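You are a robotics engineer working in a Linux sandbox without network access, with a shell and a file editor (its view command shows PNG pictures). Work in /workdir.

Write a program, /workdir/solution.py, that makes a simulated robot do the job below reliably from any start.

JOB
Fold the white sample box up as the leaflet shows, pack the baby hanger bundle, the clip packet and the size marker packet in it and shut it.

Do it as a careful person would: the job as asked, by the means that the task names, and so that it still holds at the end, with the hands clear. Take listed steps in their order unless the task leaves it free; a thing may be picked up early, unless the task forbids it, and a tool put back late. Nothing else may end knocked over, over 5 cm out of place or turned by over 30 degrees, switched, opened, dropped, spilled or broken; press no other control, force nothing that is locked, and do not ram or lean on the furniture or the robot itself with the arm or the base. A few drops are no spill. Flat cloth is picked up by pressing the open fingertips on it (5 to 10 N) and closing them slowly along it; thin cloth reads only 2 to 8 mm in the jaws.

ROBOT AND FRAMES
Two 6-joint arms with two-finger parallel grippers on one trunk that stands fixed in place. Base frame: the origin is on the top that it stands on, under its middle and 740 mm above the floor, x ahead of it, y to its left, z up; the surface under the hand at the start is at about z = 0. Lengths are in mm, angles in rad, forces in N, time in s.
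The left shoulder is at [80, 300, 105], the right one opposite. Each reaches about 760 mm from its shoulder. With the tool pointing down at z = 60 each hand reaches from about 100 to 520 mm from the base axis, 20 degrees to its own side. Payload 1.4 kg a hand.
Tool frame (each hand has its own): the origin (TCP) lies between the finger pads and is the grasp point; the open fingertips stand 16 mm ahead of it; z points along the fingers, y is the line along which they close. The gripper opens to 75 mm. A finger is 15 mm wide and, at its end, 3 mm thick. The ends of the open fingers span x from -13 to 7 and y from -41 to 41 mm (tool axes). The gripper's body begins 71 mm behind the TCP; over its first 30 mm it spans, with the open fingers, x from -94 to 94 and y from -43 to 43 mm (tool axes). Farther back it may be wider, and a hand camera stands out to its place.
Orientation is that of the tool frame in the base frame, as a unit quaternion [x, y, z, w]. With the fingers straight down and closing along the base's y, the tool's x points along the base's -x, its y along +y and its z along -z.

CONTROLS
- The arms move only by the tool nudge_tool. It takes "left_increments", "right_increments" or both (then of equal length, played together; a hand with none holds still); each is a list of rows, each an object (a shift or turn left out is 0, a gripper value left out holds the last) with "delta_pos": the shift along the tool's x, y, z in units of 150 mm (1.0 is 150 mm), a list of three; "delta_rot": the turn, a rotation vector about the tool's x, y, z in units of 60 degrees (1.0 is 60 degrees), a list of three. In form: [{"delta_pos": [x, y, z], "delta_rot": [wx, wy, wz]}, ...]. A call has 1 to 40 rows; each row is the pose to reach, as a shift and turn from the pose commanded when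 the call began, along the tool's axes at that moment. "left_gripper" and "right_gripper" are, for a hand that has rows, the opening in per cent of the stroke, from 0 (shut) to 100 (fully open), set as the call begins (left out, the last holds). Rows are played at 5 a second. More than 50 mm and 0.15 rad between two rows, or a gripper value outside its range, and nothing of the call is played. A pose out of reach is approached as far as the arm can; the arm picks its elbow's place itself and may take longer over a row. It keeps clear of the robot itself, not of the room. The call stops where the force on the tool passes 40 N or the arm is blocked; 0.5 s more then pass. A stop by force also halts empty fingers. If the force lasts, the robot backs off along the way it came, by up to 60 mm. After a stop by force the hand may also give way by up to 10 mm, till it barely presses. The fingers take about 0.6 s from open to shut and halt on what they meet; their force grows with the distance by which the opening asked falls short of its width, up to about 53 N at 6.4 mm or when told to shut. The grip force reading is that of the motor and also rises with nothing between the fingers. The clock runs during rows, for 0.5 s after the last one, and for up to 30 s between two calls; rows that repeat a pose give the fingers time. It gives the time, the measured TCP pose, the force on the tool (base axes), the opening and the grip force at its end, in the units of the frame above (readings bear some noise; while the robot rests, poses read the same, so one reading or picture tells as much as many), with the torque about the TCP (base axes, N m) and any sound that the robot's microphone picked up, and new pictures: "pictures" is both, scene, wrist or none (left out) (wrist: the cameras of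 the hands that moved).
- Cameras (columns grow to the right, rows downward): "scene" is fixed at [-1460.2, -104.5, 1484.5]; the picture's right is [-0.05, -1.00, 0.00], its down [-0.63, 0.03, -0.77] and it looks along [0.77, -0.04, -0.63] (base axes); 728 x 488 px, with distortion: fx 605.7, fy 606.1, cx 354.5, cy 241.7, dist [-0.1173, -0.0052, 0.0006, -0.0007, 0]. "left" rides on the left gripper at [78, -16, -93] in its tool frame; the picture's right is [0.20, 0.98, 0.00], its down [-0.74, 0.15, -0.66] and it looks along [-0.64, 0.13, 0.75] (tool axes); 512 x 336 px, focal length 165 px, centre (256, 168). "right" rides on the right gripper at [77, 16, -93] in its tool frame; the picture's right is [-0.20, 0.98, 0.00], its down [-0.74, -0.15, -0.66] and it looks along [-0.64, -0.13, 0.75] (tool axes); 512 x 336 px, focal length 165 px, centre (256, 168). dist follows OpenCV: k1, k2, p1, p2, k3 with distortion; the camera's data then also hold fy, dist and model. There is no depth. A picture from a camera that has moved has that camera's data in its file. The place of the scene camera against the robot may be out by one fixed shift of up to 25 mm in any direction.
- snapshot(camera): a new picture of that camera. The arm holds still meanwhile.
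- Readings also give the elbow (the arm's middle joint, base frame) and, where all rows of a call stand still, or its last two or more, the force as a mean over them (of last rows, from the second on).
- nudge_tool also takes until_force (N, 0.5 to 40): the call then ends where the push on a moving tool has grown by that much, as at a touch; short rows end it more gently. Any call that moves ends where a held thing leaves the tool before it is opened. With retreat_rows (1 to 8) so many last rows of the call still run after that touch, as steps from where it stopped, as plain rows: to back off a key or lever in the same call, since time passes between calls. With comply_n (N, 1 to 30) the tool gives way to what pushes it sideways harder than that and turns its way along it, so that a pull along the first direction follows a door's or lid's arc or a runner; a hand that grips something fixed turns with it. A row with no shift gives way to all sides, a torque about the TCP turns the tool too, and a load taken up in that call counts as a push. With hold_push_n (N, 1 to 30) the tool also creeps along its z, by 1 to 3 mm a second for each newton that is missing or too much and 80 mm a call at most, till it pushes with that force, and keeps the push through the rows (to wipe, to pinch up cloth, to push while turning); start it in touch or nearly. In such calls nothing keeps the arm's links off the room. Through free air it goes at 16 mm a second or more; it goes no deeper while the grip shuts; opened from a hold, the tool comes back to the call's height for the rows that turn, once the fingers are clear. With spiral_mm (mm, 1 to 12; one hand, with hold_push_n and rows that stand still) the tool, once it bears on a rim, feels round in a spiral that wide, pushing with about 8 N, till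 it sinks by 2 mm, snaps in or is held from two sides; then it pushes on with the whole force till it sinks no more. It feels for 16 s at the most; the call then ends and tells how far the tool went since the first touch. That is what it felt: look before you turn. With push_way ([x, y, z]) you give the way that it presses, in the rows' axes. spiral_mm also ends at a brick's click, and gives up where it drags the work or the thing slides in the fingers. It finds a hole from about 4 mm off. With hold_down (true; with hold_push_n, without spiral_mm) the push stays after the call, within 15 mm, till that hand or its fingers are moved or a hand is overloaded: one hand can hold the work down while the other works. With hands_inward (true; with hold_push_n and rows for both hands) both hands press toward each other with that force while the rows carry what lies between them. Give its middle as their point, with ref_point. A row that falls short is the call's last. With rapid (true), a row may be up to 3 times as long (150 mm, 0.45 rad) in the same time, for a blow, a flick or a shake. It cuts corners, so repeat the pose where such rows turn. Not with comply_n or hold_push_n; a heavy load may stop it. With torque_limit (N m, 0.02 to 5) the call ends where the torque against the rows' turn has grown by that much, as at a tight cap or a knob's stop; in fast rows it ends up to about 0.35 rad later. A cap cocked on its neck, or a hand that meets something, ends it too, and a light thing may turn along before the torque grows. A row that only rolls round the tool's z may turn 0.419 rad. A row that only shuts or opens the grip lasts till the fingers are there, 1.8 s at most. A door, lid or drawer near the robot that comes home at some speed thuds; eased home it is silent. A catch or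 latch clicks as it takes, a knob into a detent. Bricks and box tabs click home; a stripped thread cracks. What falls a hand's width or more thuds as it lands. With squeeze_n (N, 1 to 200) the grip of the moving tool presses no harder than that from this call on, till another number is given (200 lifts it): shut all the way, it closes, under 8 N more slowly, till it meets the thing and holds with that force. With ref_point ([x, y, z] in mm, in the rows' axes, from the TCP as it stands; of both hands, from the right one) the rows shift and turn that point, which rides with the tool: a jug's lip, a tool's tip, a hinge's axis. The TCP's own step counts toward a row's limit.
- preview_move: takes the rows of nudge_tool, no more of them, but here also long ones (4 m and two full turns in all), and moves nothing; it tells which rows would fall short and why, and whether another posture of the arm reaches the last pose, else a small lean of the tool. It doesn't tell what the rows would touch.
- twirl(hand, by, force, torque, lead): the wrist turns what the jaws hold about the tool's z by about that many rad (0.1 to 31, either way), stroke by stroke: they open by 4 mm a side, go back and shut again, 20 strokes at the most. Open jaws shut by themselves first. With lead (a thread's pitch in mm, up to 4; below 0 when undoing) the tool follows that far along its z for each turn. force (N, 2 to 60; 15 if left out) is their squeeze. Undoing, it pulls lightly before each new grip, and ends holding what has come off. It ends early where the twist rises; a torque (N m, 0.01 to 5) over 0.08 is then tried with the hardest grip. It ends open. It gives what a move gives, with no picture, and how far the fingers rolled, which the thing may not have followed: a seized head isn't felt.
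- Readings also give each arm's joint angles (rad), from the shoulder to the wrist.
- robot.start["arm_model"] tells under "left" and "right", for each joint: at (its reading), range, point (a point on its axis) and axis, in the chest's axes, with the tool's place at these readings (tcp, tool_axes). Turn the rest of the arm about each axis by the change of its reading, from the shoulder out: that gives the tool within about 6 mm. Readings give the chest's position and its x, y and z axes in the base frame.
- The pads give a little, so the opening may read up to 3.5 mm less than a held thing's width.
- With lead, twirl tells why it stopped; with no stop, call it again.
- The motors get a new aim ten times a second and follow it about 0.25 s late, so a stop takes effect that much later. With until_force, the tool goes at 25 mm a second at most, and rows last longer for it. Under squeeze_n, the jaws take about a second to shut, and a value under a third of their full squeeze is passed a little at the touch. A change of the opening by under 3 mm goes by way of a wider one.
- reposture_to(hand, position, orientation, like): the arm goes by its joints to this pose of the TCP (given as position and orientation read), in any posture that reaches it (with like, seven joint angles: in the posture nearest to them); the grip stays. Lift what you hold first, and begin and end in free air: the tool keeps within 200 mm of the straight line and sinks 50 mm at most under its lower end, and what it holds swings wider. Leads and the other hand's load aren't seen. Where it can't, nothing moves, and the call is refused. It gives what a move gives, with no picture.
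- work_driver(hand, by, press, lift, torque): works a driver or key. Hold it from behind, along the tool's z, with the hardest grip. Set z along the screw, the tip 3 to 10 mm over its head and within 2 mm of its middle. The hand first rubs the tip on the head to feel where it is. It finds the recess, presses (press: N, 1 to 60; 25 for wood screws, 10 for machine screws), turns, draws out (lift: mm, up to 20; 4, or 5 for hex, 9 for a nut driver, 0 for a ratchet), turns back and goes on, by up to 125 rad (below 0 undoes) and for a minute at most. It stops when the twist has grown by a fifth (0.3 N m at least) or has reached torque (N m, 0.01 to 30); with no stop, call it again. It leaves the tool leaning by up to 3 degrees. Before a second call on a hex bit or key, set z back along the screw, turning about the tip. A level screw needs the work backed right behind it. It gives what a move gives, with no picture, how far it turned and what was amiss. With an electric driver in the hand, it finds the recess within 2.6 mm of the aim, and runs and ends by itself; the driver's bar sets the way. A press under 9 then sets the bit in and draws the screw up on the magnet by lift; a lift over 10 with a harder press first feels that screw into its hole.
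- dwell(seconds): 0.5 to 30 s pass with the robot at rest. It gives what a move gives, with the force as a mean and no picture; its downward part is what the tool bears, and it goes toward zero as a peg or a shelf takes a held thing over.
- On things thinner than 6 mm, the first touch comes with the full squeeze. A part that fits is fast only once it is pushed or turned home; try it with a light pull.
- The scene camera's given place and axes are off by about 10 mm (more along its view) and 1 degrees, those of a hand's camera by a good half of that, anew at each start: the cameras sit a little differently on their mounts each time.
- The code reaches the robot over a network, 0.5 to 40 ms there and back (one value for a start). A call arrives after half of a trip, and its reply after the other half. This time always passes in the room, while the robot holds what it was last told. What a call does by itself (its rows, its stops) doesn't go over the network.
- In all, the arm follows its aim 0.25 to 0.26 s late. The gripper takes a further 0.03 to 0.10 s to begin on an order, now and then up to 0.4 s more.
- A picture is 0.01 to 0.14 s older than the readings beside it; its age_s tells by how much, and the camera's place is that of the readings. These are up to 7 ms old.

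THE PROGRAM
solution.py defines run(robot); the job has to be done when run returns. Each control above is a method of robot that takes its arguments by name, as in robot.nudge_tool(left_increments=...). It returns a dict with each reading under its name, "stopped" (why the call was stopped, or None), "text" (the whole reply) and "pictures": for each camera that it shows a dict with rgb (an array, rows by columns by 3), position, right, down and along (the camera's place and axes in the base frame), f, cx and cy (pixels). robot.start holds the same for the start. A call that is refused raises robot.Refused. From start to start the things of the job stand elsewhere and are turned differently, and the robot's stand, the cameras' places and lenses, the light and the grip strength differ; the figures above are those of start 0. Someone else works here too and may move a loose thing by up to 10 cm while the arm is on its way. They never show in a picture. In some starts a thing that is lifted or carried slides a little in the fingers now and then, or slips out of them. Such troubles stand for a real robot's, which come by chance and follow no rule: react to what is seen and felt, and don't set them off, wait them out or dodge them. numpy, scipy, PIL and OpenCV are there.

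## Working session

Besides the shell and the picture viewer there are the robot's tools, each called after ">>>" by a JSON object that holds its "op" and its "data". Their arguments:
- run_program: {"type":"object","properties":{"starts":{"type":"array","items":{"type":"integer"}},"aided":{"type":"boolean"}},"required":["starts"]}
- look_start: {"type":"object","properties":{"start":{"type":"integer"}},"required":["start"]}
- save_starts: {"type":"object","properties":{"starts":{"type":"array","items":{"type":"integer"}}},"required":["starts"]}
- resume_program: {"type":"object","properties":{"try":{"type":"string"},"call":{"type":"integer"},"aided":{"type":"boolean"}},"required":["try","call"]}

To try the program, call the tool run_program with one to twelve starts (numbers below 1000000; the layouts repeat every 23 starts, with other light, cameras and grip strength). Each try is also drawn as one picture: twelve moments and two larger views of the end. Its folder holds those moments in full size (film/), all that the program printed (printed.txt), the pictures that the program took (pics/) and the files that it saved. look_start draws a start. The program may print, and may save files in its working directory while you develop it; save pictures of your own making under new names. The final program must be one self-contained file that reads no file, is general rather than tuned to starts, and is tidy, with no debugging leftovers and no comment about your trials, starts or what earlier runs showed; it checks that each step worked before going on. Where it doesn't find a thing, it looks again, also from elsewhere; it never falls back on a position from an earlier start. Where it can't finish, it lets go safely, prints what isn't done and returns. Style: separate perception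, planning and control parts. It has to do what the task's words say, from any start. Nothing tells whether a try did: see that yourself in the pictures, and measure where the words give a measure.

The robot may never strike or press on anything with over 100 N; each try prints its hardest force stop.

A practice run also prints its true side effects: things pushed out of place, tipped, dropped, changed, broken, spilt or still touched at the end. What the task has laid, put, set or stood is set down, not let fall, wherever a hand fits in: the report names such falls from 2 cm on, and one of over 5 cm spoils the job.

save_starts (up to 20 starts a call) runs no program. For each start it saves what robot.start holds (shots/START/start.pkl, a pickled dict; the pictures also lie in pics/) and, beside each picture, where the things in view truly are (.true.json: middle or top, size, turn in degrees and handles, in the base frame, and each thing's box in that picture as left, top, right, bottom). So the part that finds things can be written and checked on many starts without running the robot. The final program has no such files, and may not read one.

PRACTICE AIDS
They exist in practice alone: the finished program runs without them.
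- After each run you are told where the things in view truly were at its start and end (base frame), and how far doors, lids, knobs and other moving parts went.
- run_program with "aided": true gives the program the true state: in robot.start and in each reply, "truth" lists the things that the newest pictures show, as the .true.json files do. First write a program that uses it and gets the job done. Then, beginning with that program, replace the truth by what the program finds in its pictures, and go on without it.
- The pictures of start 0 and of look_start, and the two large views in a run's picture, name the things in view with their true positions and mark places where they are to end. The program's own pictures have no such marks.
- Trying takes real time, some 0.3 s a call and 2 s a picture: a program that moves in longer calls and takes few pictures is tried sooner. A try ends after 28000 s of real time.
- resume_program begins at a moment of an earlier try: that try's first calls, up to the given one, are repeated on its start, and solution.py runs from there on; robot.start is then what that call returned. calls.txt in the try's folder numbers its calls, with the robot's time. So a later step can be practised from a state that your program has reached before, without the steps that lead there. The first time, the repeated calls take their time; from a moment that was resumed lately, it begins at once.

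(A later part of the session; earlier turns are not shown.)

```bash
cd /workdir && sed -n 471,880p src/c_planning.py
```

```text
    return Choice('right', styles(name), lambda style: [
        Key(style.holding(crease, 72, 80), 44, box, (name,)), Key(style.holding(crease, 72, SIDE_GRIP), 44, box, (name,)),
        Key(style.holding(crease, SIDE_OVER, SIDE_GRIP, 4), 3, box.folded({name: SIDE_OVER}), (name,))], Style.dislike)


WING_OVER, WING_GRIP, WING_TILT = 162.0, 34.0, 46.0
WING_OPENING = (WING_GRIP * sind(WING_OVER) - 1.5 * cosd(WING_OVER) - 1.5) / sind(WING_TILT) - 3


def wing_pressed(style, crease):
    """The inner fingertip stands on the lid, and the outer one holds the wing nearly flat above it."""
    y, z = apply(turn(X, WING_OVER), (0, WING_GRIP, -1.5))[1:]
    return style.tool(crease, y - WING_OPENING * cosd(WING_TILT), z - WING_OPENING * sind(WING_TILT), WING_TILT, WING_OPENING)


def wing_choice(box, name):
    crease = box.crease(name)
    return Choice('right', styles(name), lambda style: [
        Key(style.holding(crease, 72, 72), 44, box, (name,)), Key(style.holding(crease, 72, WING_GRIP), 44, box, (name,)),
        Key(wing_pressed(style, crease), WING_OPENING, box, (name,))], Style.dislike)


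EAR_OVER = 150.0


class EarWay(NamedTuple):
    """The hand takes an ear from above, askew if the wrist needs that, and turns it as far as end."""
    lean: float
    flip: int
    askew: float
    end: float

    def style(self, box, name, depth):
        up = np.sign(box.crease(name)[2, 0])
        return Style(up * (27 - depth), up * self.lean, self.flip)

    def slant_outward(self, box, name):
        """Whether the fingers' slanted edges point away from the ear's crease."""
        crease = box.crease(name)
        return self.style(box, name, 0).holding(crease, 0, 30)[:3, 0] @ crease[:3, 1] < 0

    def tool(self, box, name, angle, depth=28.0, askew=0.0):
        radius = 32 if self.slant_outward(box, name) else 46
        return self.style(box, name, depth).holding(box.crease(name), angle, radius, askew)


def ear_rest(most):
    return 0.63 * most - 10


def ear_choice(box, name):
    """A hand that stands upright meets the side before the ear is far enough over."""
    now, touched = box.angles[name], (name, PANELS[name].parent)
    ends = [end for end in (EAR_OVER, 125, 110, 95, 80, 65) if ear_rest(end) > now + 10 or end == EAR_OVER]
    ways = [EarWay(*each) for each in itertools.product((48, 62, 76, 90, 105), (0, 1), (0, 12, 24), ends)]
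    ways = [way for way in ways if way.end < 115 or way.lean < (100 if way.end < EAR_OVER or way.slant_outward(box, name) else 85)]
    return Choice('right', ways, lambda way: [
        Key(way.tool(box, name, now, -12, way.askew), 50, box, touched),
        Key(way.tool(box, name, now, 28, way.askew), 50, box, touched),
        *[Key(way.tool(box, name, angle), 3, box, touched) for angle in np.linspace(now + way.askew, way.end + 2, 5)[1:]],
        Key(way.tool(box, name, max(ear_rest(way.end), now + way.askew), -12), 20, box, touched)],
        lambda way: (0.02 * (abs(way.lean - 70) + way.askew + EAR_OVER - way.end) + 0.5 * (way.end < EAR_OVER)
                     + (1.0 + 3 * (now > 68)) * (way.end == EAR_OVER and way.lean > 85)))


def ears_choices(box, names):
    """An ear may take two grips, so both where it starts and where it is half folded must be in reach."""
    return [ear_choice(each, name) for name in names for each in (box, box.folded({name: 40.0}))]


PIN_FORCE = 24.0


def pin_choice(box):
    """The left hand presses on the flat lid, so that the box stays where it is; well away from the right hand."""
    def keys(option):
        tool = reaching('left', apply(box.place, (*option[0], CARD)), option[1])
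        return [Key(shift(z=30) @ tool, 0, box), Key(tool, 0, box, (), (-PIN_FORCE * Z, FINGERTIP))]

    def dislike(option):
        (x, y), pitch = option
        return 0.005 * pitch + 0.002 * abs(x) + 0.004 * abs(y - (310 if box.locked else 240))

    spots = itertools.product((0, 45, 85), (290, 310, 345) if box.locked else (185, 215, 240, 280, 310))
    return Choice('left', itertools.product(spots, (0, 15, 25, 35)), keys, dislike)


def behind_inner_wall(box):
    """Where the inner fingertip is, from the front wall's crease, when the outer one just clears the inner wall."""
    edge = apply(inverse(box.crease('front wall')) @ box.panel('inner wall'), (0, PANELS['inner wall'].length, 0))
    return max(25.0, edge[1] + 12 - STROKE)


def break_choice(box):
    """As a stroke, for the front wall: the outer finger takes it behind the upright inner wall."""
    crease = box.crease('front wall')
    return Choice('right', styles('front wall', (-10, 0, 10)), lambda style: [
        Key(style.tool(crease, behind_inner_wall(box), 70, 0, 75), 75, box, FRONT),
        *[Key(style.stroking(crease, tilt, width), width, box, FRONT, style.pressing(PRESS + 1, width))
          for tilt, width in ((0, 75), (25, 68), (42, 68))]],
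        Style.dislike)


def holding_front(style, box, front, total, radius=24.0):
    """The tool on the inner wall, with the front wall at one angle and the inner wall's slope at another."""
    crease = box.folded({'front wall': front}).crease('inner wall')
    return style.holding(crease, total - front - box.angles['wall top'], radius)


def front_raising(box):
    return np.linspace((box.angles['front wall'], max(95.0, sum(box.angles[name] for name in FRONT))), (90, 142), 6)


def front_choice(box):
    steps = front_raising(box)
    return Choice('right', styles('front wall', (-10, 0, 10)), lambda style: [
        Key(holding_front(style, box, *steps[0], 62), 55, box, FRONT),
        *[Key(holding_front(style, box, *step), 3, box, FRONT) for step in steps[::2]],
        Key(holding_front(style, box, *steps[-1]), 3, box, FRONT),
        Key(holding_front(style, box, 48, 112, 62), 24, box, FRONT)], Style.dislike)


ROLL_OPENING = 50.0


def rolling_tools(style, box):
    """The inner fingertip pushes the inner wall over; the first pose is just short of it."""
    crease, angles = box.crease('front wall'), np.array([box.angles[name] for name in FRONT])
    steps = [(*angles, 17, 0, 18)]
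    steps += [(front, angles[1] + k / 2, min(angles[2] + 4 * k, 78), 17 + k, -k, 1.5)
              for k, front in enumerate(np.linspace(angles[0], 90, 6)[1:], 1)]
    steps += [(90, 12, 78, 25, -5, 1.5), (90, 13, 93, 28, -5, 1.5), (90, 15, 105, 31, -5, 1.5)]
    tools = []
    for *state, along, tilt, off in steps:
        point = apply(inverse(crease) @ box.folded(dict(zip(FRONT, state))).panel('inner wall'), (0, along, -off))
        tools.append(style.tool(crease, point[1] + 3 * max(0.0, sind(sum(state))), point[2], tilt, ROLL_OPENING))
    return tools


def straddling(style, box, opening, height, palm=0.0):
    """The outer finger against the front wall; with palm = 1 the hand leans so that its body meets the wall's top."""
    side = -1 if style.flip else 1
    leaned = Style(-side * 35 * palm, style.lean + palm * (side * 24 - style.lean), style.flip)
    return leaned.tool(box.crease('front wall'), 1.5 - opening, height, 0, opening)


def roll_choice(box):
    return Choice('right', [Style(0, lean, flip) for lean in (-10, 0, 10) for flip in (0, 1)], lambda style: [
        *[Key(tool, ROLL_OPENING, box, FRONT) for tool in rolling_tools(style, box)[::4]],
        Key(straddling(style, box, 10, 27), 10, box, FRONT),
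        Key(straddling(style, box, 10, 18, 1), 10, box, FRONT + FRONT_EARS + SIDES, (-32 * Z, PALM))], Style.dislike)


def sides_choices(box):
    upright = box.folded(dict.fromkeys(SIDES, 86.0))
    return ([stroke_choice(box, name) for name in SIDES if box.angles[name] < 45]
            + [side_choice(upright, name) for name in SIDES] + [pin_choice(upright)])


def front_choices(box):
    """The actions that make the front of the box, each with the box as it will be by then."""
    creased = box.folded({'inner wall': 60.0, 'wall top': 8.0})
    eared = creased.folded(dict.fromkeys(FRONT_EARS, 84.0))
    return [stroke_choice(box, 'inner wall'), pin_choice(box), *ears_choices(creased, FRONT_EARS), break_choice(eared),
            front_choice(eared.folded({'front wall': 20.0})), roll_choice(eared.folded({'front wall': 47.0}))]


def wall_tool(style, box, name, radius=34.0):
    return style.holding(box.crease(name), max(box.angles[name], 72.0), radius)


def wall_choice(box, name, later):
    """The hand takes a wall and follows it through later states of the box."""
    touched = (name,)
    return Choice('right', styles(name, (-45, *LEANS, 45)), lambda style: [
        Key(wall_tool(style, box, name, 78), 36, box, touched),
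        *[Key(wall_tool(style, each, name, radius), 24, each, touched) for each in [box] + later for radius in (34, 70)]],
        Style.dislike)


def plan_carry(world, box, route):
    """The wall, the style and the part of a route through which one grip can slide the box."""
    plans = []
    for name in SIDES:
        if box.angles[name] > 45:
            choice = wall_choice(box, name, [box.moved(place) for place in route])
            costs = np.maximum.accumulate(choice.key_costs(world), 1)[:, 4::2] + choice.dislikes[:, None]
            costs += 3.0 * np.arange(len(route))[::-1] ** 0.5
            option, last = np.unravel_index(costs.argmin(), costs.shape)
            plans.append((costs.min(), name, choice.options[option], route[:last + 1]))
    if not plans or min(plans)[0] >= 1000:
        raise Failure('no wall of the box can be gripped')
    return min(plans)[1:]


# ======================================================================================
# Planning: shutting the lid
# ======================================================================================

# How far the lid swings when it is first raised, where it then rests, and how far it has swung when the right hand
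# takes it over from the left, while the tuck is bent, and when the tuck is inside.
SWING_RAISED, SWING_REST = 86.0, 30.0
SWING_OVER, SWING_BEND, SWING_BENT, SWING_IN = 140.0, 151.0, 155.0, 168.0
TUCK_BENT = 110.0


class LidWay(NamedTuple):
    """The left fingertips on the tuck's outer face, pointing forward over the box and downward."""
    along: float
    yaw: float
    roll: float
    pitches: tuple

    def tool(self, box, swing):
        point = apply(box.swung(swing).panel('tuck'), (self.along, 18, -CARD / 2))
        pitch = np.interp(swing, (SWING_REST, SWING_OVER), self.pitches)
        return (pose(box.place[:3, :3], point) @ turn(Z, self.yaw) @ turn(X, pitch - 90) @ turn(Z, self.roll - 90)
                @ DOWN @ shift(*-FINGERTIP))

    def start(self, box):
        """Just behind the tuck."""
        return shift(*30 * box.place[:3, 1] + 30 * sind(box.swing) * Z) @ self.tool(box, box.swing)


def lid_choice(box, last):
    ways = itertools.product((70, 80), (15, 0, -15), (-100, -70, 70, 100), itertools.product((15, 30, 45), (30, 40, 50)))
    return Choice('left', [LidWay(*each) for each in ways], lambda way: [
        Key(way.start(box), 0, box),
        *[Key(way.tool(box, swing), 0, box.swung(swing), ('lid', 'tuck')) for swing in np.linspace(box.swing, last, 5)]],
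        lambda way: 0.01 * abs(way.yaw))


def floor_press_choice(box):
    """The right hand presses on the floor while the lid is first raised."""
    def keys(option):
        tool = reaching('right', apply(box.place, (*option[0], CARD)), *option[1:])
        return [Key(shift(z=80) @ tool, 0, box), Key(tool, 0, box.swung(SWING_RAISED), (), (-PRESS * Z, FINGERTIP))]
    return Choice('right', itertools.product(itertools.product((-40, 0), (-20, -40)), (-10, 0, 15), (0, 60, -60)), keys)


def raising_choices(box):
    return [floor_press_choice(box), lid_choice(box, SWING_RAISED)]


def stop_tool(style, box, off=0.0):
    """The shut fingers stand before the front wall as a stop, and lean away from the lid's path."""
    return style.tool(box.crease('front wall'), 5 + off, 22 + off, -32)


def stop_choice(box):
    over = box.swung(SWING_OVER)
    return Choice('right', [Style(*each) for each in itertools.product((-40, -60), LEANS, (0, 1))], lambda style: [
        Key(stop_tool(style, box, off), 0, over, FRONT + FRONT_EARS) for off in (0, 35)], Style.dislike)


def lid_touch(box, slant, off=0.0):
    """The right fingertips on the lid, near its front edge."""
    return reaching('right', apply(box.panel('lid'), (-50, PANELS['lid'].length - 28, -CARD / 2 - off)), *slant)


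def takeover_choice(box):
    over, lower = box.swung(SWING_OVER), box.swung(SWING_BEND)
    return Choice('right', itertools.product((10, 20, 30, 45), (0, 40, -40, 80, -80)), lambda slant: [
        Key(lid_touch(each, slant, off), 0, each) for each, off in ((over, 30), (over, 0), (lower, 0), (lower, 40))],
        lambda slant: 0.005 * (slant[0] + abs(slant[1])))


ASTRIDE_OPENING, ASTRIDE_TILT = 58.0, 32.0


def astride(style, box):
    """One left fingertip stands behind the back wall as a stop, and the other holds the lid down."""
    ahead = ASTRIDE_OPENING * cosd(ASTRIDE_TILT) - CARD / 2
    height = PANELS['back wall'].length + (ahead * sind(box.swing) + CARD / 2) / -cosd(box.swing)
    return style.tool(box.crease('back wall'), -ahead, height, -ASTRIDE_TILT, ASTRIDE_OPENING)


def astride_choice(box):
    bend, inside = box.swung(SWING_BEND), box.swung(SWING_IN)
    return Choice('left', [Style(10, lean, flip) for lean in LEANS for flip in (0, 1)], lambda style: [
        Key(shift(*20 * box.place[:3, 1] + 25 * Z) @ astride(style, bend), ASTRIDE_OPENING, bend),
        Key(astride(style, inside), ASTRIDE_OPENING, inside, ('lid', 'back wall') + BACK_EARS,
            (-10 * Z, style.inner(ASTRIDE_OPENING)))], Style.dislike)


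TUCK_OPENING, TUCK_TOUCH = 50.0, 34.0


def tuck_tool(style, box, off=0.0):
    """The pad of the outer finger on the tuck's outer face, and the inner finger just above the lid."""
    frame, tilt = box.crease('front wall'), np.interp(box.swing + box.angles['tuck'], (210, 255), (-12, -24))
    y, z = apply(inverse(frame) @ box.panel('tuck'), (0, TUCK_TOUCH, -CARD / 2 - off))[1:]
    return style.tool(frame, y - TUCK_OPENING * cosd(tilt), max(z, 65.0) - TUCK_OPENING * sind(tilt), tilt, TUCK_OPENING)


def tucking(box):
    """The states of the box while the tuck is pushed back, and then while the lid sinks with the tuck behind the wall."""
    swings = np.linspace(box.swing, SWING_BENT, 5)
    steps = [*zip(np.linspace(box.angles['tuck'], TUCK_BENT, 5), swings), (TUCK_BENT - 3, 162.0), (TUCK_BENT - 7, SWING_IN)]
    return [box.folded({'tuck': angle}).swung(swing) for angle, swing in steps]


def tuck_choice(box):
    steps = tucking(box.swung(SWING_BEND))
    return Choice('right', [Style(*each) for each in itertools.product((0, -20), (-20, -10, 0, 10, 20), (0, 1))], lambda style: [
        Key(tuck_tool(style, each, off), TUCK_OPENING, each, ('tuck', 'lid') + FRONT)
        for each, off in [(steps[0], 20)] + [(each, 0) for each in steps[::2]]], Style.dislike)


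LID_OPENING = 37.0


def lid_pressed(style, box, off=0.0):
    """One fingertip on the lid, and the other above the top of the front wall."""
    frame = box.crease('front wall')
    y, z = apply(inverse(frame) @ box.panel('lid'), (0, PANELS['lid'].length - 30, -CARD / 2))[1:]
    return style.tool(frame, y, z + off, 1 + max(0.0, 180 - box.swing), LID_OPENING)


def press_choice(box):
    inside, shut = (box.folded({'tuck': 90.0}).swung(swing) for swing in (SWING_IN, 180))
    return Choice('right', [Style(*each) for each in itertools.product((0, 30), LEANS, (0, 1))], lambda style: [
        Key(lid_pressed(style, inside, 25), LID_OPENING, inside),
        Key(lid_pressed(style, shut), LID_OPENING, shut, (), (-14 * Z, FINGERTIP))], Style.dislike)


def tuck_inside(box):
    """Whether the edge of the tuck is behind the front wall and below its top."""
    y, z = apply(inverse(box.place) @ box.panel('tuck'), (0, PANELS['tuck'].length, 0))[1:]
    return y > -93 and z < 60 and box.swing > SWING_BENT


def closing_choices(box):
    return [stop_choice(box), lid_choice(box, SWING_OVER), takeover_choice(box), astride_choice(box),
            tuck_choice(box), press_choice(box)]


# ======================================================================================
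# Planning: the things to pack
# ======================================================================================

PACKED = {'baby hanger bundle': [flat_pose(0, 21, 0)],
          'clip packet': [flat_pose(56, -27, yaw) for yaw in (90, -90)],
          'size marker packet': [flat_pose(-56, -27, yaw) for yaw in (90, -90)]}
HOVER = 80.0


def item_tool(style, name, place, height=2.5):
    return style.tool(place @ shift(y=ITEMS[name].grip_y), 0, height)


def item_opening(name):
    return min(STROKE, ITEMS[name].width + 28)


def transfer_choice(world, hand, name, start, targets, dislikes=None):
    """The hand takes a thing at one place and sets it down at one of the targets, with the same grip."""
    dislikes = np.zeros(len(targets)) if dislikes is None else dislikes
    grips = [Style(0, lean, flip) for lean in (-38, -25, -12, 0, 12, 25) for flip in (0, 1)]
    grips = [style._replace(lean=-style.lean) if style.flip else style for style in grips]
    width = ITEMS[name].width
    return Choice(hand, itertools.product(grips, range(len(targets))), lambda option: [
        Key(item_tool(option[0], name, place, height), opening, world.box)
        for place, opening in ((start, item_opening(name)), (targets[option[1]], width + 10))
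        for height in (HOVER, 2.5)], lambda option: option[0].dislike() + dislikes[option[1]])


def parking_places(world, sights, name, boxes, centre):
    """For each turn of a thing the best spot, and its cost: on bare table, in the right hand's reach, and clear of
    the other things and of the given boxes, each with its margin."""
    cells = np.moveaxis(np.mgrid[-36:37, -36:37, 0:1], 0, -1).reshape(73, 73, 3)
    points = (centre[:3, 3] + 10 * cells + Z).reshape(-1, 3)
    room = np.min([world.ground_room(points[:, None], [name]) - 25, leaflet_distance(points, world.leaflet) - 50]
                  + [sphere_distance(points, base_spheres(hand)) - 80 for hand in HANDS]
                  + [box_distance(points, box) - margin for box, margin in boxes], 0)
    tight, unseen = np.maximum(0, 15 - room) / 5, 1 - table_share(sights, points[:, None] - Z)
    middles, spots = np.flatnonzero(np.abs(cells).max(-1) <= 25), []
    for yaw in range(0, 360, 30):
        outline = apply(turn(Z, yaw), outline_points(ITEMS[name].shape))
        under = middles[:, None] + np.unique(np.round(outline / 10).astype(int) @ (73, 1, 0))
        grips = points[middles] + apply(turn(Z, yaw), ITEMS[name].grip_y * Y) - ARM_BASE['right']
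        costs = (np.linalg.norm(points[middles] - centre[:3, 3], axis=1) / 100 + tight[under].max(1)
                 + np.maximum(0, np.linalg.norm(grips[:, :2], axis=1) - 430) ** 2 / 300 + 4 * unseen[under].mean(1))
        spots.append((flat_pose(*points[middles[costs.argmin()], :2], yaw), costs.min()))
    places, costs = zip(*spots)
    return places, np.array(costs) - min(costs)


def drag_choice(world, hand, name):
    """The shut fingers draw a thing nearer that is too far to be gripped: by its far edge, or else by its top."""
    start, points, item = world.items[name], world.item_points(name), ITEMS[name]
    inward, half = unit((ARM_BASE[hand] - start[:3, 3]) * (1, 1, 0)), np.abs(outline_points(item.shape)).max(0)
    holds = [(apply(start, (0, item.grip_y, ITEM_HEIGHT)), inward)]
    holds += [(apply(start, side * (half + 12) + 8 * Z), -start[:3, :3] @ side) for side in (X, -X, Y, -Y)
              if item.solid and inward @ start[:3, :3] @ side < -0.5]
    drags = [(point, length * apply(turn(Z, angle), way)) for point, way in holds
             for length in (50, 90, 130, 170) for angle in (0, 25, -25)]

    def dislike(option):
        (point, way), pitch, roll = option
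        swept = points + np.linspace(0.3, 1, 5)[:, None, None] * way
        room = min(world.ground_room(swept, [name]).min(), box_distance(swept, world.box).min())
        left = np.linalg.norm((start[:3, 3] + way - ARM_BASE[hand])[:2])
        return (1000 * (room < 10) + max(0.0, 50 - room) / 15 + max(0.0, left - 470) / 25 + 0.01 * (pitch + abs(roll) / 2)
                + 4 * (point[2] == ITEM_HEIGHT) * (1 + (pitch > 40 and roll != 0)))

    return Choice(hand, itertools.product(drags, (20, 32, 44, 52, 60), (0, 60, -60, 95, -95)), lambda option: [
        Key(reaching(hand, option[0][0] + step, *option[1:]), 0, world.box) for step in (45 * Z, 0 * Z, option[0][1])], dislike)
```

```bash
cd /workdir && grep -n "^def \|^class " src/b_perception.py; cat exp/dev.py; cat v/h.py; cat all.sh g.sh
```

```text
15:def sample(image, pixels):
20:class View:
119:def card_evidence(view):
128:def item_mask(view, name):
146:class Sight(NamedTuple):
157:def card_sight(view, errors, hidden_by=()):
162:def item_sight(view, errors, name, hidden_by=()):
169:def rim_points(shape, margin, count):
183:def silhouette_weights(shape, points, eye):
190:def search_place(sights, shape, guess, reach, yaw_reach, step, finest, count=260):
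211:def item_spots(sight, name):
232:def find_item(sight, name, guess, reach):
239:def table_share(sights, points):
248:def make_edge_marks(spacing=5.0):
269:def panel_depths(frames, eye, rays, panels=slice(None)):
280:class Edges:
352:def hand_prior(views):
377:class Unknowns:
426:class Fit:
463:def crease_scores(sight, boxes, leaflet, name):
492:def scan_crease(sights, box, leaflet, name, expected, span):
503:def loose_creases(box):
510:def read_box(sights, errors, box, leaflet, spans):
529:def find_blank(views, errors, guess):
542:def find_leaflet(views, errors, box, guess, reach):


# ---------------- development wrapper ----------------
import pickle,os,sys,time,traceback,glob
np.set_printoptions(suppress=True,precision=1,linewidth=220)
CFG=dict(first=0,last=99,resume=None)
def I(v): return '['+' '.join(str(int(round(x))) for x in v)+']'
def NM(t): return t['name'].replace('white sample box','').replace('lid flap','tuck').strip() or 'box'
def AB(n): return ''.join(w[0] for w in n.split())
def UV(T): p=apply(turn(Z,43),T[:3,3]);return '(%.0f %.0f %.0f)'%(p[0],p[1],yaw_of(T))
class D: G=np.eye(4);n=0;th={};clock=0;log=[];shown={};job=None;brief=[];lines=open('full.txt','w')
def say(*a,brief=False):
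    t=' '.join(map(str,a));D.lines.write(f'{D.n} {t}\n');D.lines.flush()
    if brief: D.brief.append(f'{D.n} {t}'[:200])
_print=print
def print(*a): say(*a,brief=True)
class Proxy:
    def __init__(s,r): s.r=r;s.start=r.start;s.Refused=r.Refused;s.note(r.start)
    def note(s,r):
        if r.get('truth'): D.th=D.th|{NM(t):t for t in r['truth']}
        D.clock=r.get('clock',D.clock)
    def __getattr__(s,k):
        def f(**a):
            r=getattr(s.r,k)(**a);D.n+=1;s.note(r)
            for l in r['text'].split('\n'):
                if 'heard' in l or 'short by' in l: say('  !!',l[:170],brief='click' not in l)
            return r
        return f
def true_box():
    b=D.th.get('box')
    return b and Box(D.G@flat_pose(*b['centre'][:2],b['yaw']),{n:t['now'] for n,t in D.th.items() if 'now' in t and n in PANELS})
def true_place(n): t=D.th.get(n);return t and D.G@flat_pose(*t['centre'][:2],t['yaw'])
def tell(tag,a):
    tb=true_box() or a.rig.world.box
    if not tb: return
    Bi=inverse(tb.place);R=Bi[:3,:3];T=a.tool
    ch={n:v for n,v in tb.angles.items() if abs(v-D.shown.get(n,0))>1.0};D.shown.update(ch)
    bs=UV(tb.place)+(f" t{D.th['box']['tilt']}" if D.th.get('box',{}).get('tilt') else '')
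    say(f"  {a.hand[0]}:{tag} tip{I(apply(Bi@T,FINGERTIP))} e{I(R@(T[:3,3]-a.aim[:3,3]))}{gap(T,a.aim)[1]:.0f}d F{I(R@a.force)} g{a.opening:.1f}",bs if bs!=D.shown.get('bs') else '',*[f'{AB(n)}={v:.0f}' for n,v in ch.items()]);D.shown['bs']=bs
def patch(cls,name):
    def deco(f):
        old=getattr(cls,name);setattr(cls,name,lambda *a,**k:f(old,*a,**k))
    return deco
@patch(Rig,'send')
def _(old,s,rows,**o):
    fr=[f for f in traceback.extract_stack() if f.name not in('<lambda>','_','play','move','stay','follow','send','nudge','persist')][-1]
    try: old(s,rows,**o)
    finally:
        for h in rows: tell(f'{fr.name}:{fr.lineno}',s.arms[h])
@patch(Rig,'view')
def _(old,s,camera):
    v=old(s,camera);v.n=D.n;w=s.world
    rec=dict(n=D.n,camera=camera,picture=D.pic|{'rgb':cv2.imencode('.png',v.rgb)[1]},screens=v.screens,joints=v.joints,opening=s.arms[camera].opening if v.hand else 0,th=D.th)
    os.makedirs('views',exist_ok=True);pickle.dump(rec,open(f'views/{D.n:04d}.pkl','wb'));return v
@patch(View,'__init__')
def _(old,s,picture,*a,**k): D.pic=dict(picture);old(s,picture,*a,**k)
def state(w): return dict(box=w.box and (w.box.place,w.box.angles),leaflet=w.leaflet,items=dict(w.items),errors=dict(w.errors))
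def box_error(b):
    t=true_box()
    if not t: return '',False
    d=inverse(t.place)@b.place;e={n:b.angles[n]-t.angles[n] for n in CREASES}
    bad=np.hypot(*d[:2,3])>5 or abs(yaw_of(d))>2 or max(abs(v) for n,v in e.items() if n not in('wall top','inner wall'))>10 or abs(e['wall top']+e['inner wall'])>12
    return 'err(%.1f %.1f %.1f) '%(d[0,3],d[1,3],yaw_of(d))+' '.join(f'{AB(n)}{t.angles[n]:.0f}{v:+.0f}' for n,v in e.items() if abs(v)>2.5),bad
@patch(Eyes,'read')
def _(old,s,views,spans):
    t=time.process_time();st=state(s.world);f=old(s,views,spans);D.fit=f
    D.log.append(dict(kind='read',views=[v.n for v in views],spans=spans,world=st,th=D.th));pickle.dump(D.log,open('log.pkl','wb'))
    say('   read',[v.n for v in views],'agree %.2f/%.0f'%(f.agreement(),f.weights.sum()),'doubt',*['%s%.1f'%(AB(n) if n!='yaw' else 'w',v) for n,v in f.doubt.items() if n in spans or n in('x','y','yaw')],box_error(f.box)[0],'cpu%.1f'%(time.process_time()-t));return f
@patch(Eyes,'look')
def _(old,s,*a,**k):
    old(s,*a,**k);txt,bad=box_error(s.world.box)
    if bad: say('BAD look',txt,brief=True)
@patch(Eyes,'glance')
def _(old,s,hand):
    D.log.append(dict(kind='glance',views=[D.n+2],spans={},world=state(s.world),th=D.th));old(s,hand)
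def item_error(w,name):
    t=true_place(name)
    if t is None or name not in w.items: return ''
    d=inverse(t)@w.items[name];return 'err(%.1f %.1f %.1f)'%(d[0,3],d[1,3],wrap(2*yaw_of(d))/2 if ITEMS[name].solid else yaw_of(d))
@patch(Eyes,'check')
def _(old,s,hand,name):
    D.log.append(dict(kind='check',views=[D.n+2],name=name,world=state(s.world),th=D.th));old(s,hand,name);say('   check',name,UV(s.world.items[name]),item_error(s.world,name))
@patch(Eyes,'spot')
def _(old,s,name,views,*a):
    D.log.append(dict(kind='spot',views=[v.n for v in views],name=name,world=state(s.world),th=D.th))
    r=old(s,name,views,*a);say('   spot',name,r,UV(s.world.items[name]) if r else '',item_error(s.world,name));return r
@patch(Eyes,'calibrate')
def _(old,s,hand):
    w=s.world;r=old(s,hand);say(' calibrated',hand,w.errors[hand],box_error(w.box)[0])
    if hand=='right' and true_box(): D.G=w.box.place@inverse(true_box().place)
_fl=find_leaflet
def find_leaflet(*a):
    r=_fl(*a);t=true_place('leaflet')
    if t is not None:
        say(' leaflet',UV(r),UV(t))
        if gap(r,t)[0]>25 or gap(r,t)[1]>6:
            say('BAD leaflet',UV(r),UV(t),brief=True)
    return r
@patch(Choice,'best')
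def _(old,s,*a,**k):
    r=old(s,*a,**k)
    if len(a)==1: say('   choice %.1f'%r[0],r[1])
    return r
for _n in [n for n in vars(Hands) if n[0]!='_' and n not in('choose','approach','expect','pinch','take_panel','leave_panel','take_wall','leave_wall','hover','persist','lift_off','let_go','roll_up','level','hold_lid')]:
    @patch(Hands,_n)
    def _(old,s,*a,**k):
        checkpoint(old.__name__);say(' >',old.__name__,*[x if isinstance(x,(str,int,float)) else UV(x) if getattr(x,'shape',0)==(4,4) else getattr(x,'hand','') for x in a]);return old(s,*a,**k)
def checkpoint(tag):
    j=D.job;os.makedirs('ck',exist_ok=True)
    pickle.dump(dict(n=D.n,step=D.step,tag=tag,world=state(j.world),th=D.th,clicks=j.rig.clicks,G=D.G,home=D.home,surveyed=[v.n for v in j.eyes.surveyed],arms={h:{k:v for k,v in vars(a).items() if k!='rig'} for h,a in j.rig.arms.items()}),open(f'ck/{D.n:04d}.pkl','wb'))
def load_view(folder,n):
    r=pickle.load(open(f'{folder}/views/{n:04d}.pkl','rb'));v=View(r['picture']|{'rgb':cv2.imdecode(r['picture']['rgb'],1)},r['screens'],r['camera'] if r['camera'] in HANDS else None,r['joints'],r['opening']);v.n=n;return v
def set_state(w,st): w.box=st['box'] and Box(*st['box']);w.leaflet=st['leaflet'];w.items=dict(st['items']);w.errors=dict(st['errors'])
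def run(robot):
    t0=time.time();D.step=0;D.home=os.getcwd();ck=None
    resumed=robot.start['clock']>1
    if CFG['resume'] and resumed: ck=pickle.load(open('/workdir/runs/%s/ck/%04d.pkl'%CFG['resume'],'rb'));D.n=ck['n'];D.th=ck['th']
    job=D.job=Job(Rig(Proxy(robot),World()))
    if ck:
        set_state(job.world,ck['world']);D.step=ck['step'];D.G=ck['G'];D.home=ck['home'];job.eyes.surveyed=[load_view(D.home,n) for n in ck['surveyed']]
        for h,a in job.rig.arms.items():
            for k in('goal','lead','give','command','trim'): setattr(a,k,ck['arms'][h][k])
        job.rig.wait(.5)
    try:
        if 'experiment' in globals() and resumed: experiment(job)
        else:
            if ck and job.world.box: job.eyes.look()
            for D.step,(what,step) in list(enumerate(job.steps()))[max(D.step,CFG['first']):(CFG.get('rlast',99) if resumed else CFG['last'])+1]:
                checkpoint('step');say('==',D.step,what,'t%.0f'%D.clock);step()
            D.step+=1
        checkpoint('end');job.withdraw() if D.step>12 else 0;say('END',{AB(n):round(t['now']) for n,t in D.th.items() if 'now' in t} if D.step>12 else '',brief=True)
    except Exception as e:
        say('FAIL step',D.step,repr(e),[(f.name,f.lineno) for f in traceback.extract_tb(e.__traceback__) if f.name not in('_','<lambda>')][1:],brief=True);say(traceback.format_exc())
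    pickle.dump(D.log,open('log.pkl','wb'))
    import resource
    say('sim %.0f real %.0f cpu %.0f mem %.0f'%(D.clock,time.time()-t0,time.process_time(),resource.getrusage(0).ru_maxrss/1024),brief=True)
    _print('\n'.join(D.brief[-8:]))
import os;os.chdir('/workdir/v');import sys;sys.path.insert(0,'/workdir/v');sys.path.insert(0,'/workdir')
from solution import *
import solution as S;print=S._print
def CK(folder,n=None):
    folder=folder if '/' in folder else '/workdir/runs/'+folder
    f=sorted(glob.glob(folder+'/ck/*'));f=[x for x in f if n is None or int(x[-8:-4])<=n][-1]
    ck=pickle.load(open(f,'rb'));w=World();set_state(w,ck['world']);D.th=ck['th'];D.G=ck['G']
    for h,a in ck['arms'].items(): w.bodies[h]=standing_spheres(h,a['read']+joint_errors(h,a['read'],w.errors[h]),a['opening'])
    return w,ck
def why(c,w,n=3):
    q=joints_for(c.hand,c.tools);m=joint_margin(q);K=c.key_costs(w)
    for i in np.argsort(K.sum(1)+c.dislikes-1e-3*m.min(1))[:n]:
        print(c.options[i],'cost',K[i],'margin',m[i].round());k=m[i].argmin();print('    q',np.degrees(q[i,k]).round(),'clear',[int(w.clearance(c.hand,q[i,k],key.opening,key.box,key.touched)) for k,key in enumerate(c.keys) if m[i,k]>-80],'own',self_clearance(c.hand,q[i]).round())
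def overlay(v,w,boxes,scale=2,names=None):
    im=cv2.resize(v.rgb[...,::-1].copy(),None,fx=scale,fy=scale,interpolation=cv2.INTER_CUBIC);C=v.camera(w.errors)
    for b,col in zip(boxes,((0,0,255),(0,255,0),(255,0,0))):
        e=Edges(v,C,b.frames(),w.leaflet)
        for p,o in zip(e.pixels,e.outline): cv2.circle(im,tuple(((p+.5)*scale).astype(int)),2 if o else 1,col,-1)
    cv2.putText(im,str(v.n),(5,20),0,.7,(0,255,255),2);return im
def sheet(ims,name='/workdir/v/o.png',cols=2):
    ims=ims+[np.zeros_like(ims[0])]*(-len(ims)%cols);cv2.imwrite(name,np.vstack([np.hstack(ims[i:i+cols]) for i in range(0,len(ims),cols)]))
#!/bin/sh
export OPENBLAS_NUM_THREADS=1
echo $* | tr ' ' '\n' | xargs -P2 -I{} sh -c 'python3 exp/fake.py {} blind > v/o{}.txt 2>&1'
for k in $*; do echo "$k: $(grep -v '^[0-9]* END' v/o$k.txt | cut -c1-110 | tail -4 | tr '\n' '|') high: $(grep -a -B3 'choice \([4-9]\|[0-9][0-9][0-9]*\)\.' v/fake$k/full.txt | grep -a '>\|choice' | grep -av '> pin\|> rest' | awk '/>/{a=$3" "$4" "$5} /choice/{if ($3>=4) printf "%s:%s; ",a,$3}')"; done
#!/bin/sh
# usage: g.sh run from to [width]   (compact log)
awk -v a=$2 -v b=$3 '$1>=a&&$1<=b' /workdir/runs/$1/full.txt | grep -av 'travel\|back_off\|> pin\|l:pin' | sed 's/\([lr]\):[a-z_]*:[0-9][0-9]/\1/; s/tip//; s/  */ /g; s/!! .*click.*/CLICK/; s/doubt.*err/err/; s/cpu.*//; s/Style(along=/S(/; s/lean=//; s/flip=//; s/; the commanded.*//' | cut -c1-${4:-105}
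```

```bash
cd /workdir && sed -n 280,546p src/b_perception.py
```

```text
class Edges:
    """The edges of the box that a view should show: outlines against the table, and dark cut rims on card."""

    def __init__(self, view, camera, frames, leaflet, crease='floor'):
        marks = np.flatnonzero(TURNS_WITH[crease][MARK_PANEL])
        middles = np.einsum('nij,nj->ni', frames[MARK_PANEL[marks], :3, :3], MARK_POINT[marks]) + frames[MARK_PANEL[marks], :3, 3]
        pixels, depth = view.project(camera, middles)
        usable = view.usable(pixels, depth)
        marks, middles, pixels = marks[usable], middles[usable], pixels[usable]
        panel, axes, eye = MARK_PANEL[marks], frames[MARK_PANEL[marks], :3, :3], camera[:3, 3]
        outward, face = np.einsum('nij,nj->ni', axes, MARK_NORMAL[marks]), axes[:, :, 2]
        tangent = view.project(camera, middles + np.cross(outward, face))[0] - pixels
        normal = unit(tangent[:, ::-1] * (1, -1) + 1e-9)

        def across(step):
            return ((view.project(camera, middles + step)[0] - pixels) * normal).sum(1)

        normal *= np.where(across(outward) < 0, -1, 1)[:, None]
        half = across(face * CARD / 2)
        rim = np.abs(half)[:, None]
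        rays = view.rays(camera, pixels)
        distance = np.linalg.norm(middles - eye, axis=1)
        front = panel_depths(frames, eye, rays)
        front[np.arange(len(marks)), panel] = np.inf
        behind = panel_depths(frames, eye, view.rays(camera, pixels + (rim + 3) * normal)).min(1)
        clear = (front.min(1) > distance - 4) & ~view.screened(camera, rays)
        outline = np.isinf(behind) & (across(20 * outward) + 2 * rim[:, 0] > 3)
        if leaflet is not None:
            outline &= np.all([np.isinf(slab.depth(leaflet @ frame, eye, rays)) for frame, slab in LEAFLET], 0)
        cut = (np.isfinite(behind) & (behind > distance + 4) & MARK_CUT[marks] & (rim[:, 0] > 0.5)
               & ((outward * rays).sum(1) < -0.3))
        keep = clear & (outline | cut)
        self.view, self.panel, self.outline = view, panel[keep], outline[keep]
        self.pixels = (pixels + (rim * normal) * outline[:, None])[keep]
        self.normals, self.rim = normal[keep], rim[keep]
        self.slopes = view.slopes(camera, middles[keep], self.normals)
        # Points that crowd together in the picture tell no more than one.
        self.weights = np.minimum(np.linalg.norm(tangent, axis=1) * 2, 1)[keep] * np.where(self.outline, 1.0, 0.6)

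    def profiles(self, reach):
        """Steps across each edge, how much the picture looks like the edge there, and where it is sharpest."""
        steps = np.arange(-reach, reach + 0.01, 0.25 if reach < 5 else 0.5)

        def along(image, offset):
            return sample(image, self.pixels[:, None] + (steps + offset)[..., None] * self.normals[:, None])

        card, blue = self.view.off_table, self.view.blue
        inner, outer = along(card, -1.5), along(card, 1.5)
        contrast = (inner - outer) / (np.abs(inner) + np.abs(outer) + 14)
        slope = along(card, -0.75) - along(card, 0.75)
        dark = along(blue, -self.rim / 2) + along(blue, self.rim / 2)
        flank = 2 * np.minimum(along(blue, -self.rim - 2), along(blue, self.rim + 2))
        ridge = 2.5 * (flank - dark) / (flank + 20)
        outline = self.outline[:, None]
        return steps, np.where(outline, contrast, ridge), np.where(outline, slope, ridge)

    def match(self, reach):
        """Find each edge within a reach (pixels) of where it should be."""
        self.likeness, self.misses = np.zeros((2, len(self.panel)))
        if len(self.panel):
            steps, likeness, sharpness = self.profiles(reach + 1)
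            best = (likeness * (1 - 0.3 * (steps / (reach + 1)) ** 2)).argmax(1)
            weights = np.where(np.abs(steps - steps[best][:, None]) <= 1.5, np.maximum(sharpness, 0), 0)
            weights = np.maximum(weights - 0.6 * weights.max(1, keepdims=True), 0) + 1e-9
            self.misses, self.likeness = weights @ steps / weights.sum(1), likeness.max(1)
        self.found = (self.likeness > 0.27) & (np.abs(self.misses) < reach + 0.5)
        return self


FINGER_ENDS = np.array([(4.75, 39.3, 15.4), (4.75, -39.3, 15.4)])


def hand_prior(views):
    """What is known of a hand's errors from where its open fingers end in its pictures: values and information."""
    view, errors, information = views[0], USUAL_ERRORS.copy(), np.diag(ERROR_SPREAD ** -2.0)
    brightest = np.max([each.rgb.mean(-1, dtype=np.float32) for each in views], 0)
    steps, ends, pixels = np.arange(-26, 26, 0.25), [], []
    for end, guess in zip(FINGER_ENDS, view.project(view.mount, FINGER_ENDS)[0]):
        grid = guess + np.stack(np.meshgrid(steps, steps), -1)
        patch = sample(brightest, grid)
        finger, ground = np.percentile(patch, (2, 60))
        dark = patch < (finger + ground) / 2
        if ground > 2 * finger:
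            labels = cv2.connectedComponents(dark.astype(np.uint8))[1]
            points = grid[labels == np.bincount(labels[dark]).argmax()]
            top = points[points[:, 1] < points[:, 1].min() + 3]
            if np.ptp(top[:, 0]) < 9:
                ends, pixels = ends + [end, end], pixels + list(top.mean(0))
    for _ in range(3 if ends else 0):
        camera, axes = view.mount @ small_motion(errors[6:12]), np.tile(np.eye(2), (len(ends) // 2, 1))
        slopes = np.pad(-view.slopes(camera, np.array(ends), axes) @ frame_screws(camera).T, ((0, 0), (6, 6)))
        misses = pixels - (view.project(camera, np.array(ends))[0] * axes).sum(1)
        information = np.diag(ERROR_SPREAD ** -2.0) + 4 * slopes.T @ slopes
        errors += np.linalg.solve(information, 4 * slopes.T @ misses - (errors - USUAL_ERRORS) / ERROR_SPREAD ** 2)
    return errors, information


class Unknowns:
    """What a fit may change: the box's place, some creases and, given some views of a hand, that hand's errors."""

    def __init__(self, box, errors, creases=(), place_spread=30.0, hand_views=(), usual_place=None):
        self.box, self.errors, self.creases = box, errors, list(creases)
        self.names = ['x', 'y', 'yaw'] + self.creases
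        usual = np.eye(4) if usual_place is None else inverse(box.place) @ usual_place
        self.start = np.r_[np.zeros(3), [box.angles[name] for name in creases]]
        self.centre = np.r_[usual[:2, 3], yaw_of(usual), self.start[3:]]
        spreads = [CREASE_SPREAD.get(name, 12.0) for name in creases]
        self.prior = np.diag(np.r_[place_spread * np.array([1, 1, 0.35]), spreads] ** -2.0)
        self.hand = hand_views[0].hand if hand_views else None
        if self.hand:
            values, information = hand_prior(hand_views)
            self.start, self.centre = np.r_[self.start, errors[self.hand]], np.r_[self.centre, values]
            self.prior = block_diag(self.prior, information)

    def state(self, x):
        first = len(self.names)
        return (Box(self.box.place @ flat_pose(*x[:3]), self.box.angles | dict(zip(self.creases, x[3:first]))),
                self.errors | ({self.hand: x[first:]} if self.hand else {}))

    def linearise(self, x, views, leaflet, nudges):
        """For each view: its edges, and how they move across the picture with the unknowns and with the camera."""
        box, errors = self.state(x)
        frames = box.frames()
        hinges = frames[[list(PANELS).index(name) for name in self.creases]]
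        motions = np.vstack([frame_screws(box.place)[[3, 4, 2]], screws(hinges[:, :3, 0], hinges[:, :3, 3])])
        moving = np.array([TURNS_WITH[name] for name in ['floor'] * 3 + self.creases]).T
        for view, nudge in zip(views, nudges):
            camera = view.camera(errors) @ small_motion(nudge)
            edges = Edges(view, camera, frames, leaflet)
            slopes = edges.slopes @ motions.T * moving[edges.panel]
            if self.hand:
                slopes = np.c_[slopes, -edges.slopes @ view.error_screws(camera).T]
            yield edges, slopes, -edges.slopes @ frame_screws(camera).T

    def gain(self, view, leaflet):
        """The information about the unknowns that a view should give."""
        edges, slopes, own = next(self.linearise(self.start, [view], leaflet, np.zeros((1, 6))))
        weights = EDGE_WEIGHT * edges.weights[:, None]
        shared = own.T @ (slopes * weights)
        return slopes.T @ (slopes * weights) - shared.T @ np.linalg.solve(
            own.T @ (own * weights) + np.diag(POSE_SPREAD ** -2.0), shared)


CREASE_SPREAD = {'wall top': 2.0, 'lid': 5.0}


class Fit:
    """The unknowns fitted to the edges in some views, with the doubt in each and how well the pictures agree."""

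    def __init__(self, unknowns, views, leaflet, reaches):
        size = len(unknowns.start)
        x, centre = (np.pad(each, (0, 6 * len(views))) for each in (unknowns.start, unknowns.centre))
        prior = block_diag(unknowns.prior, np.diag(np.tile(POSE_SPREAD, len(views)) ** -2.0))
        for reach in reaches:
            seen, slopes, own = zip(*unknowns.linearise(x[:size], views, leaflet, x[size:].reshape(-1, 6)))
            misses = np.concatenate([edges.match(reach).misses for edges in seen])
            counted = np.concatenate([edges.found * edges.weights for edges in seen])
            slopes, step = np.c_[np.vstack(slopes), block_diag(*own)], np.zeros(len(x))
            for width in np.geomspace(reach / 1.5, max(reach / 5, 0.6), 6):
                weights = EDGE_WEIGHT * counted / (1 + ((slopes @ step - misses) / width) ** 2) ** 2 / max(1.0, width)
                information = slopes.T @ (slopes * weights[:, None]) + prior
                step = np.linalg.solve(information, slopes.T @ (misses * weights) - prior @ (x - centre))
            x = x + step
        covariance = np.linalg.inv(information)[:size, :size]
        self.creases, (self.box, self.errors) = unknowns.creases, unknowns.state(x[:size])
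        self.information, self.doubt = np.linalg.inv(covariance), dict(zip(unknowns.names, np.sqrt(np.diag(covariance))))
        self.panel = np.concatenate([edges.panel for edges in seen])
        self.weights = np.concatenate([edges.weights for edges in seen])
        self.agrees = (counted > 0) & (np.abs(slopes @ step - misses) < 1.4)

    def agreement(self, crease='floor'):
        """The share of the expected edge points, of all panels that turn with a crease, that the pictures show."""
        weights = self.weights * TURNS_WITH[crease][self.panel]
        return weights @ self.agrees / (weights.sum() + 3)

    def missed(self, crease):
        """How many of those points they do not show."""
        return (self.weights * TURNS_WITH[crease][self.panel]) @ ~self.agrees


SLOT_POINTS = np.array([(side * x, -85.3, CARD) for side in (-1, 1) for x in range(44, 82, 4)])


def crease_scores(sight, boxes, leaflet, name):
    """How well a view fits each of some boxes that differ in one crease: by the edges of the panels that turn with it,
    unless these are the edges of something else, and by what they cover."""
    view, camera, own = sight.view, sight.camera, TURNS_WITH[name]
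    table = np.array([box.frames() for box in boxes])
    rest = np.where(own[:, None, None], shift(z=-1e5), table[0])
    others = Edges(view, camera, rest, leaflet)
    slots = view.project(camera, apply(boxes[0].place, SLOT_POINTS))[0]
    lines = np.vstack([others.pixels, slots])
    normals = np.vstack([others.normals, unit(np.gradient(slots, axis=0)[:, ::-1] * (1, -1) + 1e-9)])
    pixels = np.argwhere(np.abs(sight.evidence[::4, ::4]) > 0.3)[:, ::-1] * 4
    rays = view.rays(camera, pixels)
    centre = table[0, list(PANELS).index(name), :3, 3] - camera[:3, 3]
    radius = max(np.linalg.norm(apply(frame, panel.outline) - camera[:3, 3] - centre, axis=1).max()
                 for frame, panel in zip(table[0, own], np.array(list(PANELS.values()))[own]))
    near = np.flatnonzero(centre @ centre - np.maximum(rays @ centre, 0) ** 2 < radius ** 2)
    near = near[np.isinf(panel_depths(rest, camera[:3, 3], rays[near]).min(1))]
    evidence, scores = sight.evidence[pixels[near, 1], pixels[near, 0]], []
    for frames in table:
        edges = Edges(view, camera, frames, leaflet, name).match(3.0)
        offsets = (edges.pixels + edges.misses[:, None] * edges.normals)[:, None] - lines
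        taken = ((np.abs((offsets * normals).sum(-1)) < 2.5) & (np.linalg.norm(offsets, axis=-1) < 7)
                 & (np.abs(edges.normals @ normals.T) > 0.9)).any(1)
        marks = np.where(edges.found, ~taken * (0.8 - (edges.misses / 5) ** 2), -0.4)
        covered = np.isfinite(panel_depths(frames, camera[:3, 3], rays[near], own).min(1))
        scores.append(edges.weights @ marks + 0.08 * evidence @ covered)
    return np.array(scores)


def scan_crease(sights, box, leaflet, name, expected, span):
    """The angle, within a span of the expected one, at which a crease fits the pictures best. With no span the
    crease was not meant to move, and another angle has to fit much better."""
    span, reluctance = (span, 2.0) if span else (45, 16.0)
    angles = expected + 3.0 * np.arange(-(span // 3), span // 3 + 1)
    angles = angles[np.abs(angles - 45) < 75]
    boxes = [box.folded({name: angle}) for angle in angles]
    scores = sum(crease_scores(sight, boxes, leaflet, name) for sight in sights)
    return angles[np.argmax(scores - reluctance * ((angles - expected) / span) ** 2)]


def loose_creases(box):
    """The creases that may have moved: those that are folded or border on a raised side, and are not locked."""
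    locked = SIDES + FRONT + FRONT_EARS if box.locked else ()
    return [name for name in CREASES if name not in locked
            and (abs(box.angles[name]) > 3 or name in FRONT_EARS + BACK_EARS and box.angles[PANELS[name].parent] > 45)]


def read_box(sights, errors, box, leaflet, spans):
    """Fit the box's place and its creases; spans tells for some creases how far off they may be."""
    views, loose = [sight.view for sight in sights], loose_creases(box)
    fit, spans = Fit(Unknowns(box, errors, spans), views, leaflet, (14, 8, 4)), dict(spans)
    scanned = list(spans)
    for reaches in ((8, 4, 3, 2), (5, 3, 2)):
        rough = fit.box
        for name in filter(scanned.__contains__, CREASES):
            rough = rough.folded({name: scan_crease(sights, rough, leaflet, name, box.angles[name], spans.setdefault(name, 0))})
        creases = [name for name in CREASES if name in loose or name in spans]
        fit = Fit(Unknowns(rough, errors, creases, usual_place=box.place), views, leaflet, reaches)
        moved = gap(fit.box.place, rough.place)[0] > 3
        scanned = [name for name in CREASES if name in spans and moved
                   or name in creases + ['front wall'] and fit.missed(name) > 4 and fit.agreement(name) < 0.4]
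        if not scanned or fit.agreement() < 0.25:
            break
    return fit


def find_blank(views, errors, guess):
    """Search widely for the flat box, in all turns, and fit it with the errors of the hand that saw it."""
    sights, shape, fits = [card_sight(view, errors) for view in views], Box(np.eye(4)).shape(), []
    found = [search_place(sights, shape, guess @ turn(Z, yaw), 280, 12, 30, 12) for yaw in range(0, 360, 30)]
    for place, _ in sorted(found, key=lambda each: -each[1])[:6]:
        fits += [Fit(Unknowns(Box(place @ shift(y=along)), errors, hand_views=views), views, None, (20, 14, 9, 5))
                 for along in (-60, 0, 60)]
        best = max(fits, key=Fit.agreement)
        if best.agreement() > 0.8:
            break
    return Fit(Unknowns(best.box, best.errors, hand_views=views), views, None, (12, 8, 5, 3))


def find_leaflet(views, errors, box, guess, reach):
    """The leaflet's outline changes with the place it is seen from, so a wide search is made in parts."""
    sights = [card_sight(view, errors, placed_shape(box.place, box.shape())) for view in views if view.hand]
    parts = [guess @ shift(x=along) for along in np.arange(-reach, reach + 1, 70)]
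    return max((search_place(sights, LEAFLET, part, 60, 20, 16, 3) for part in parts), key=lambda found: found[1])[0]
```

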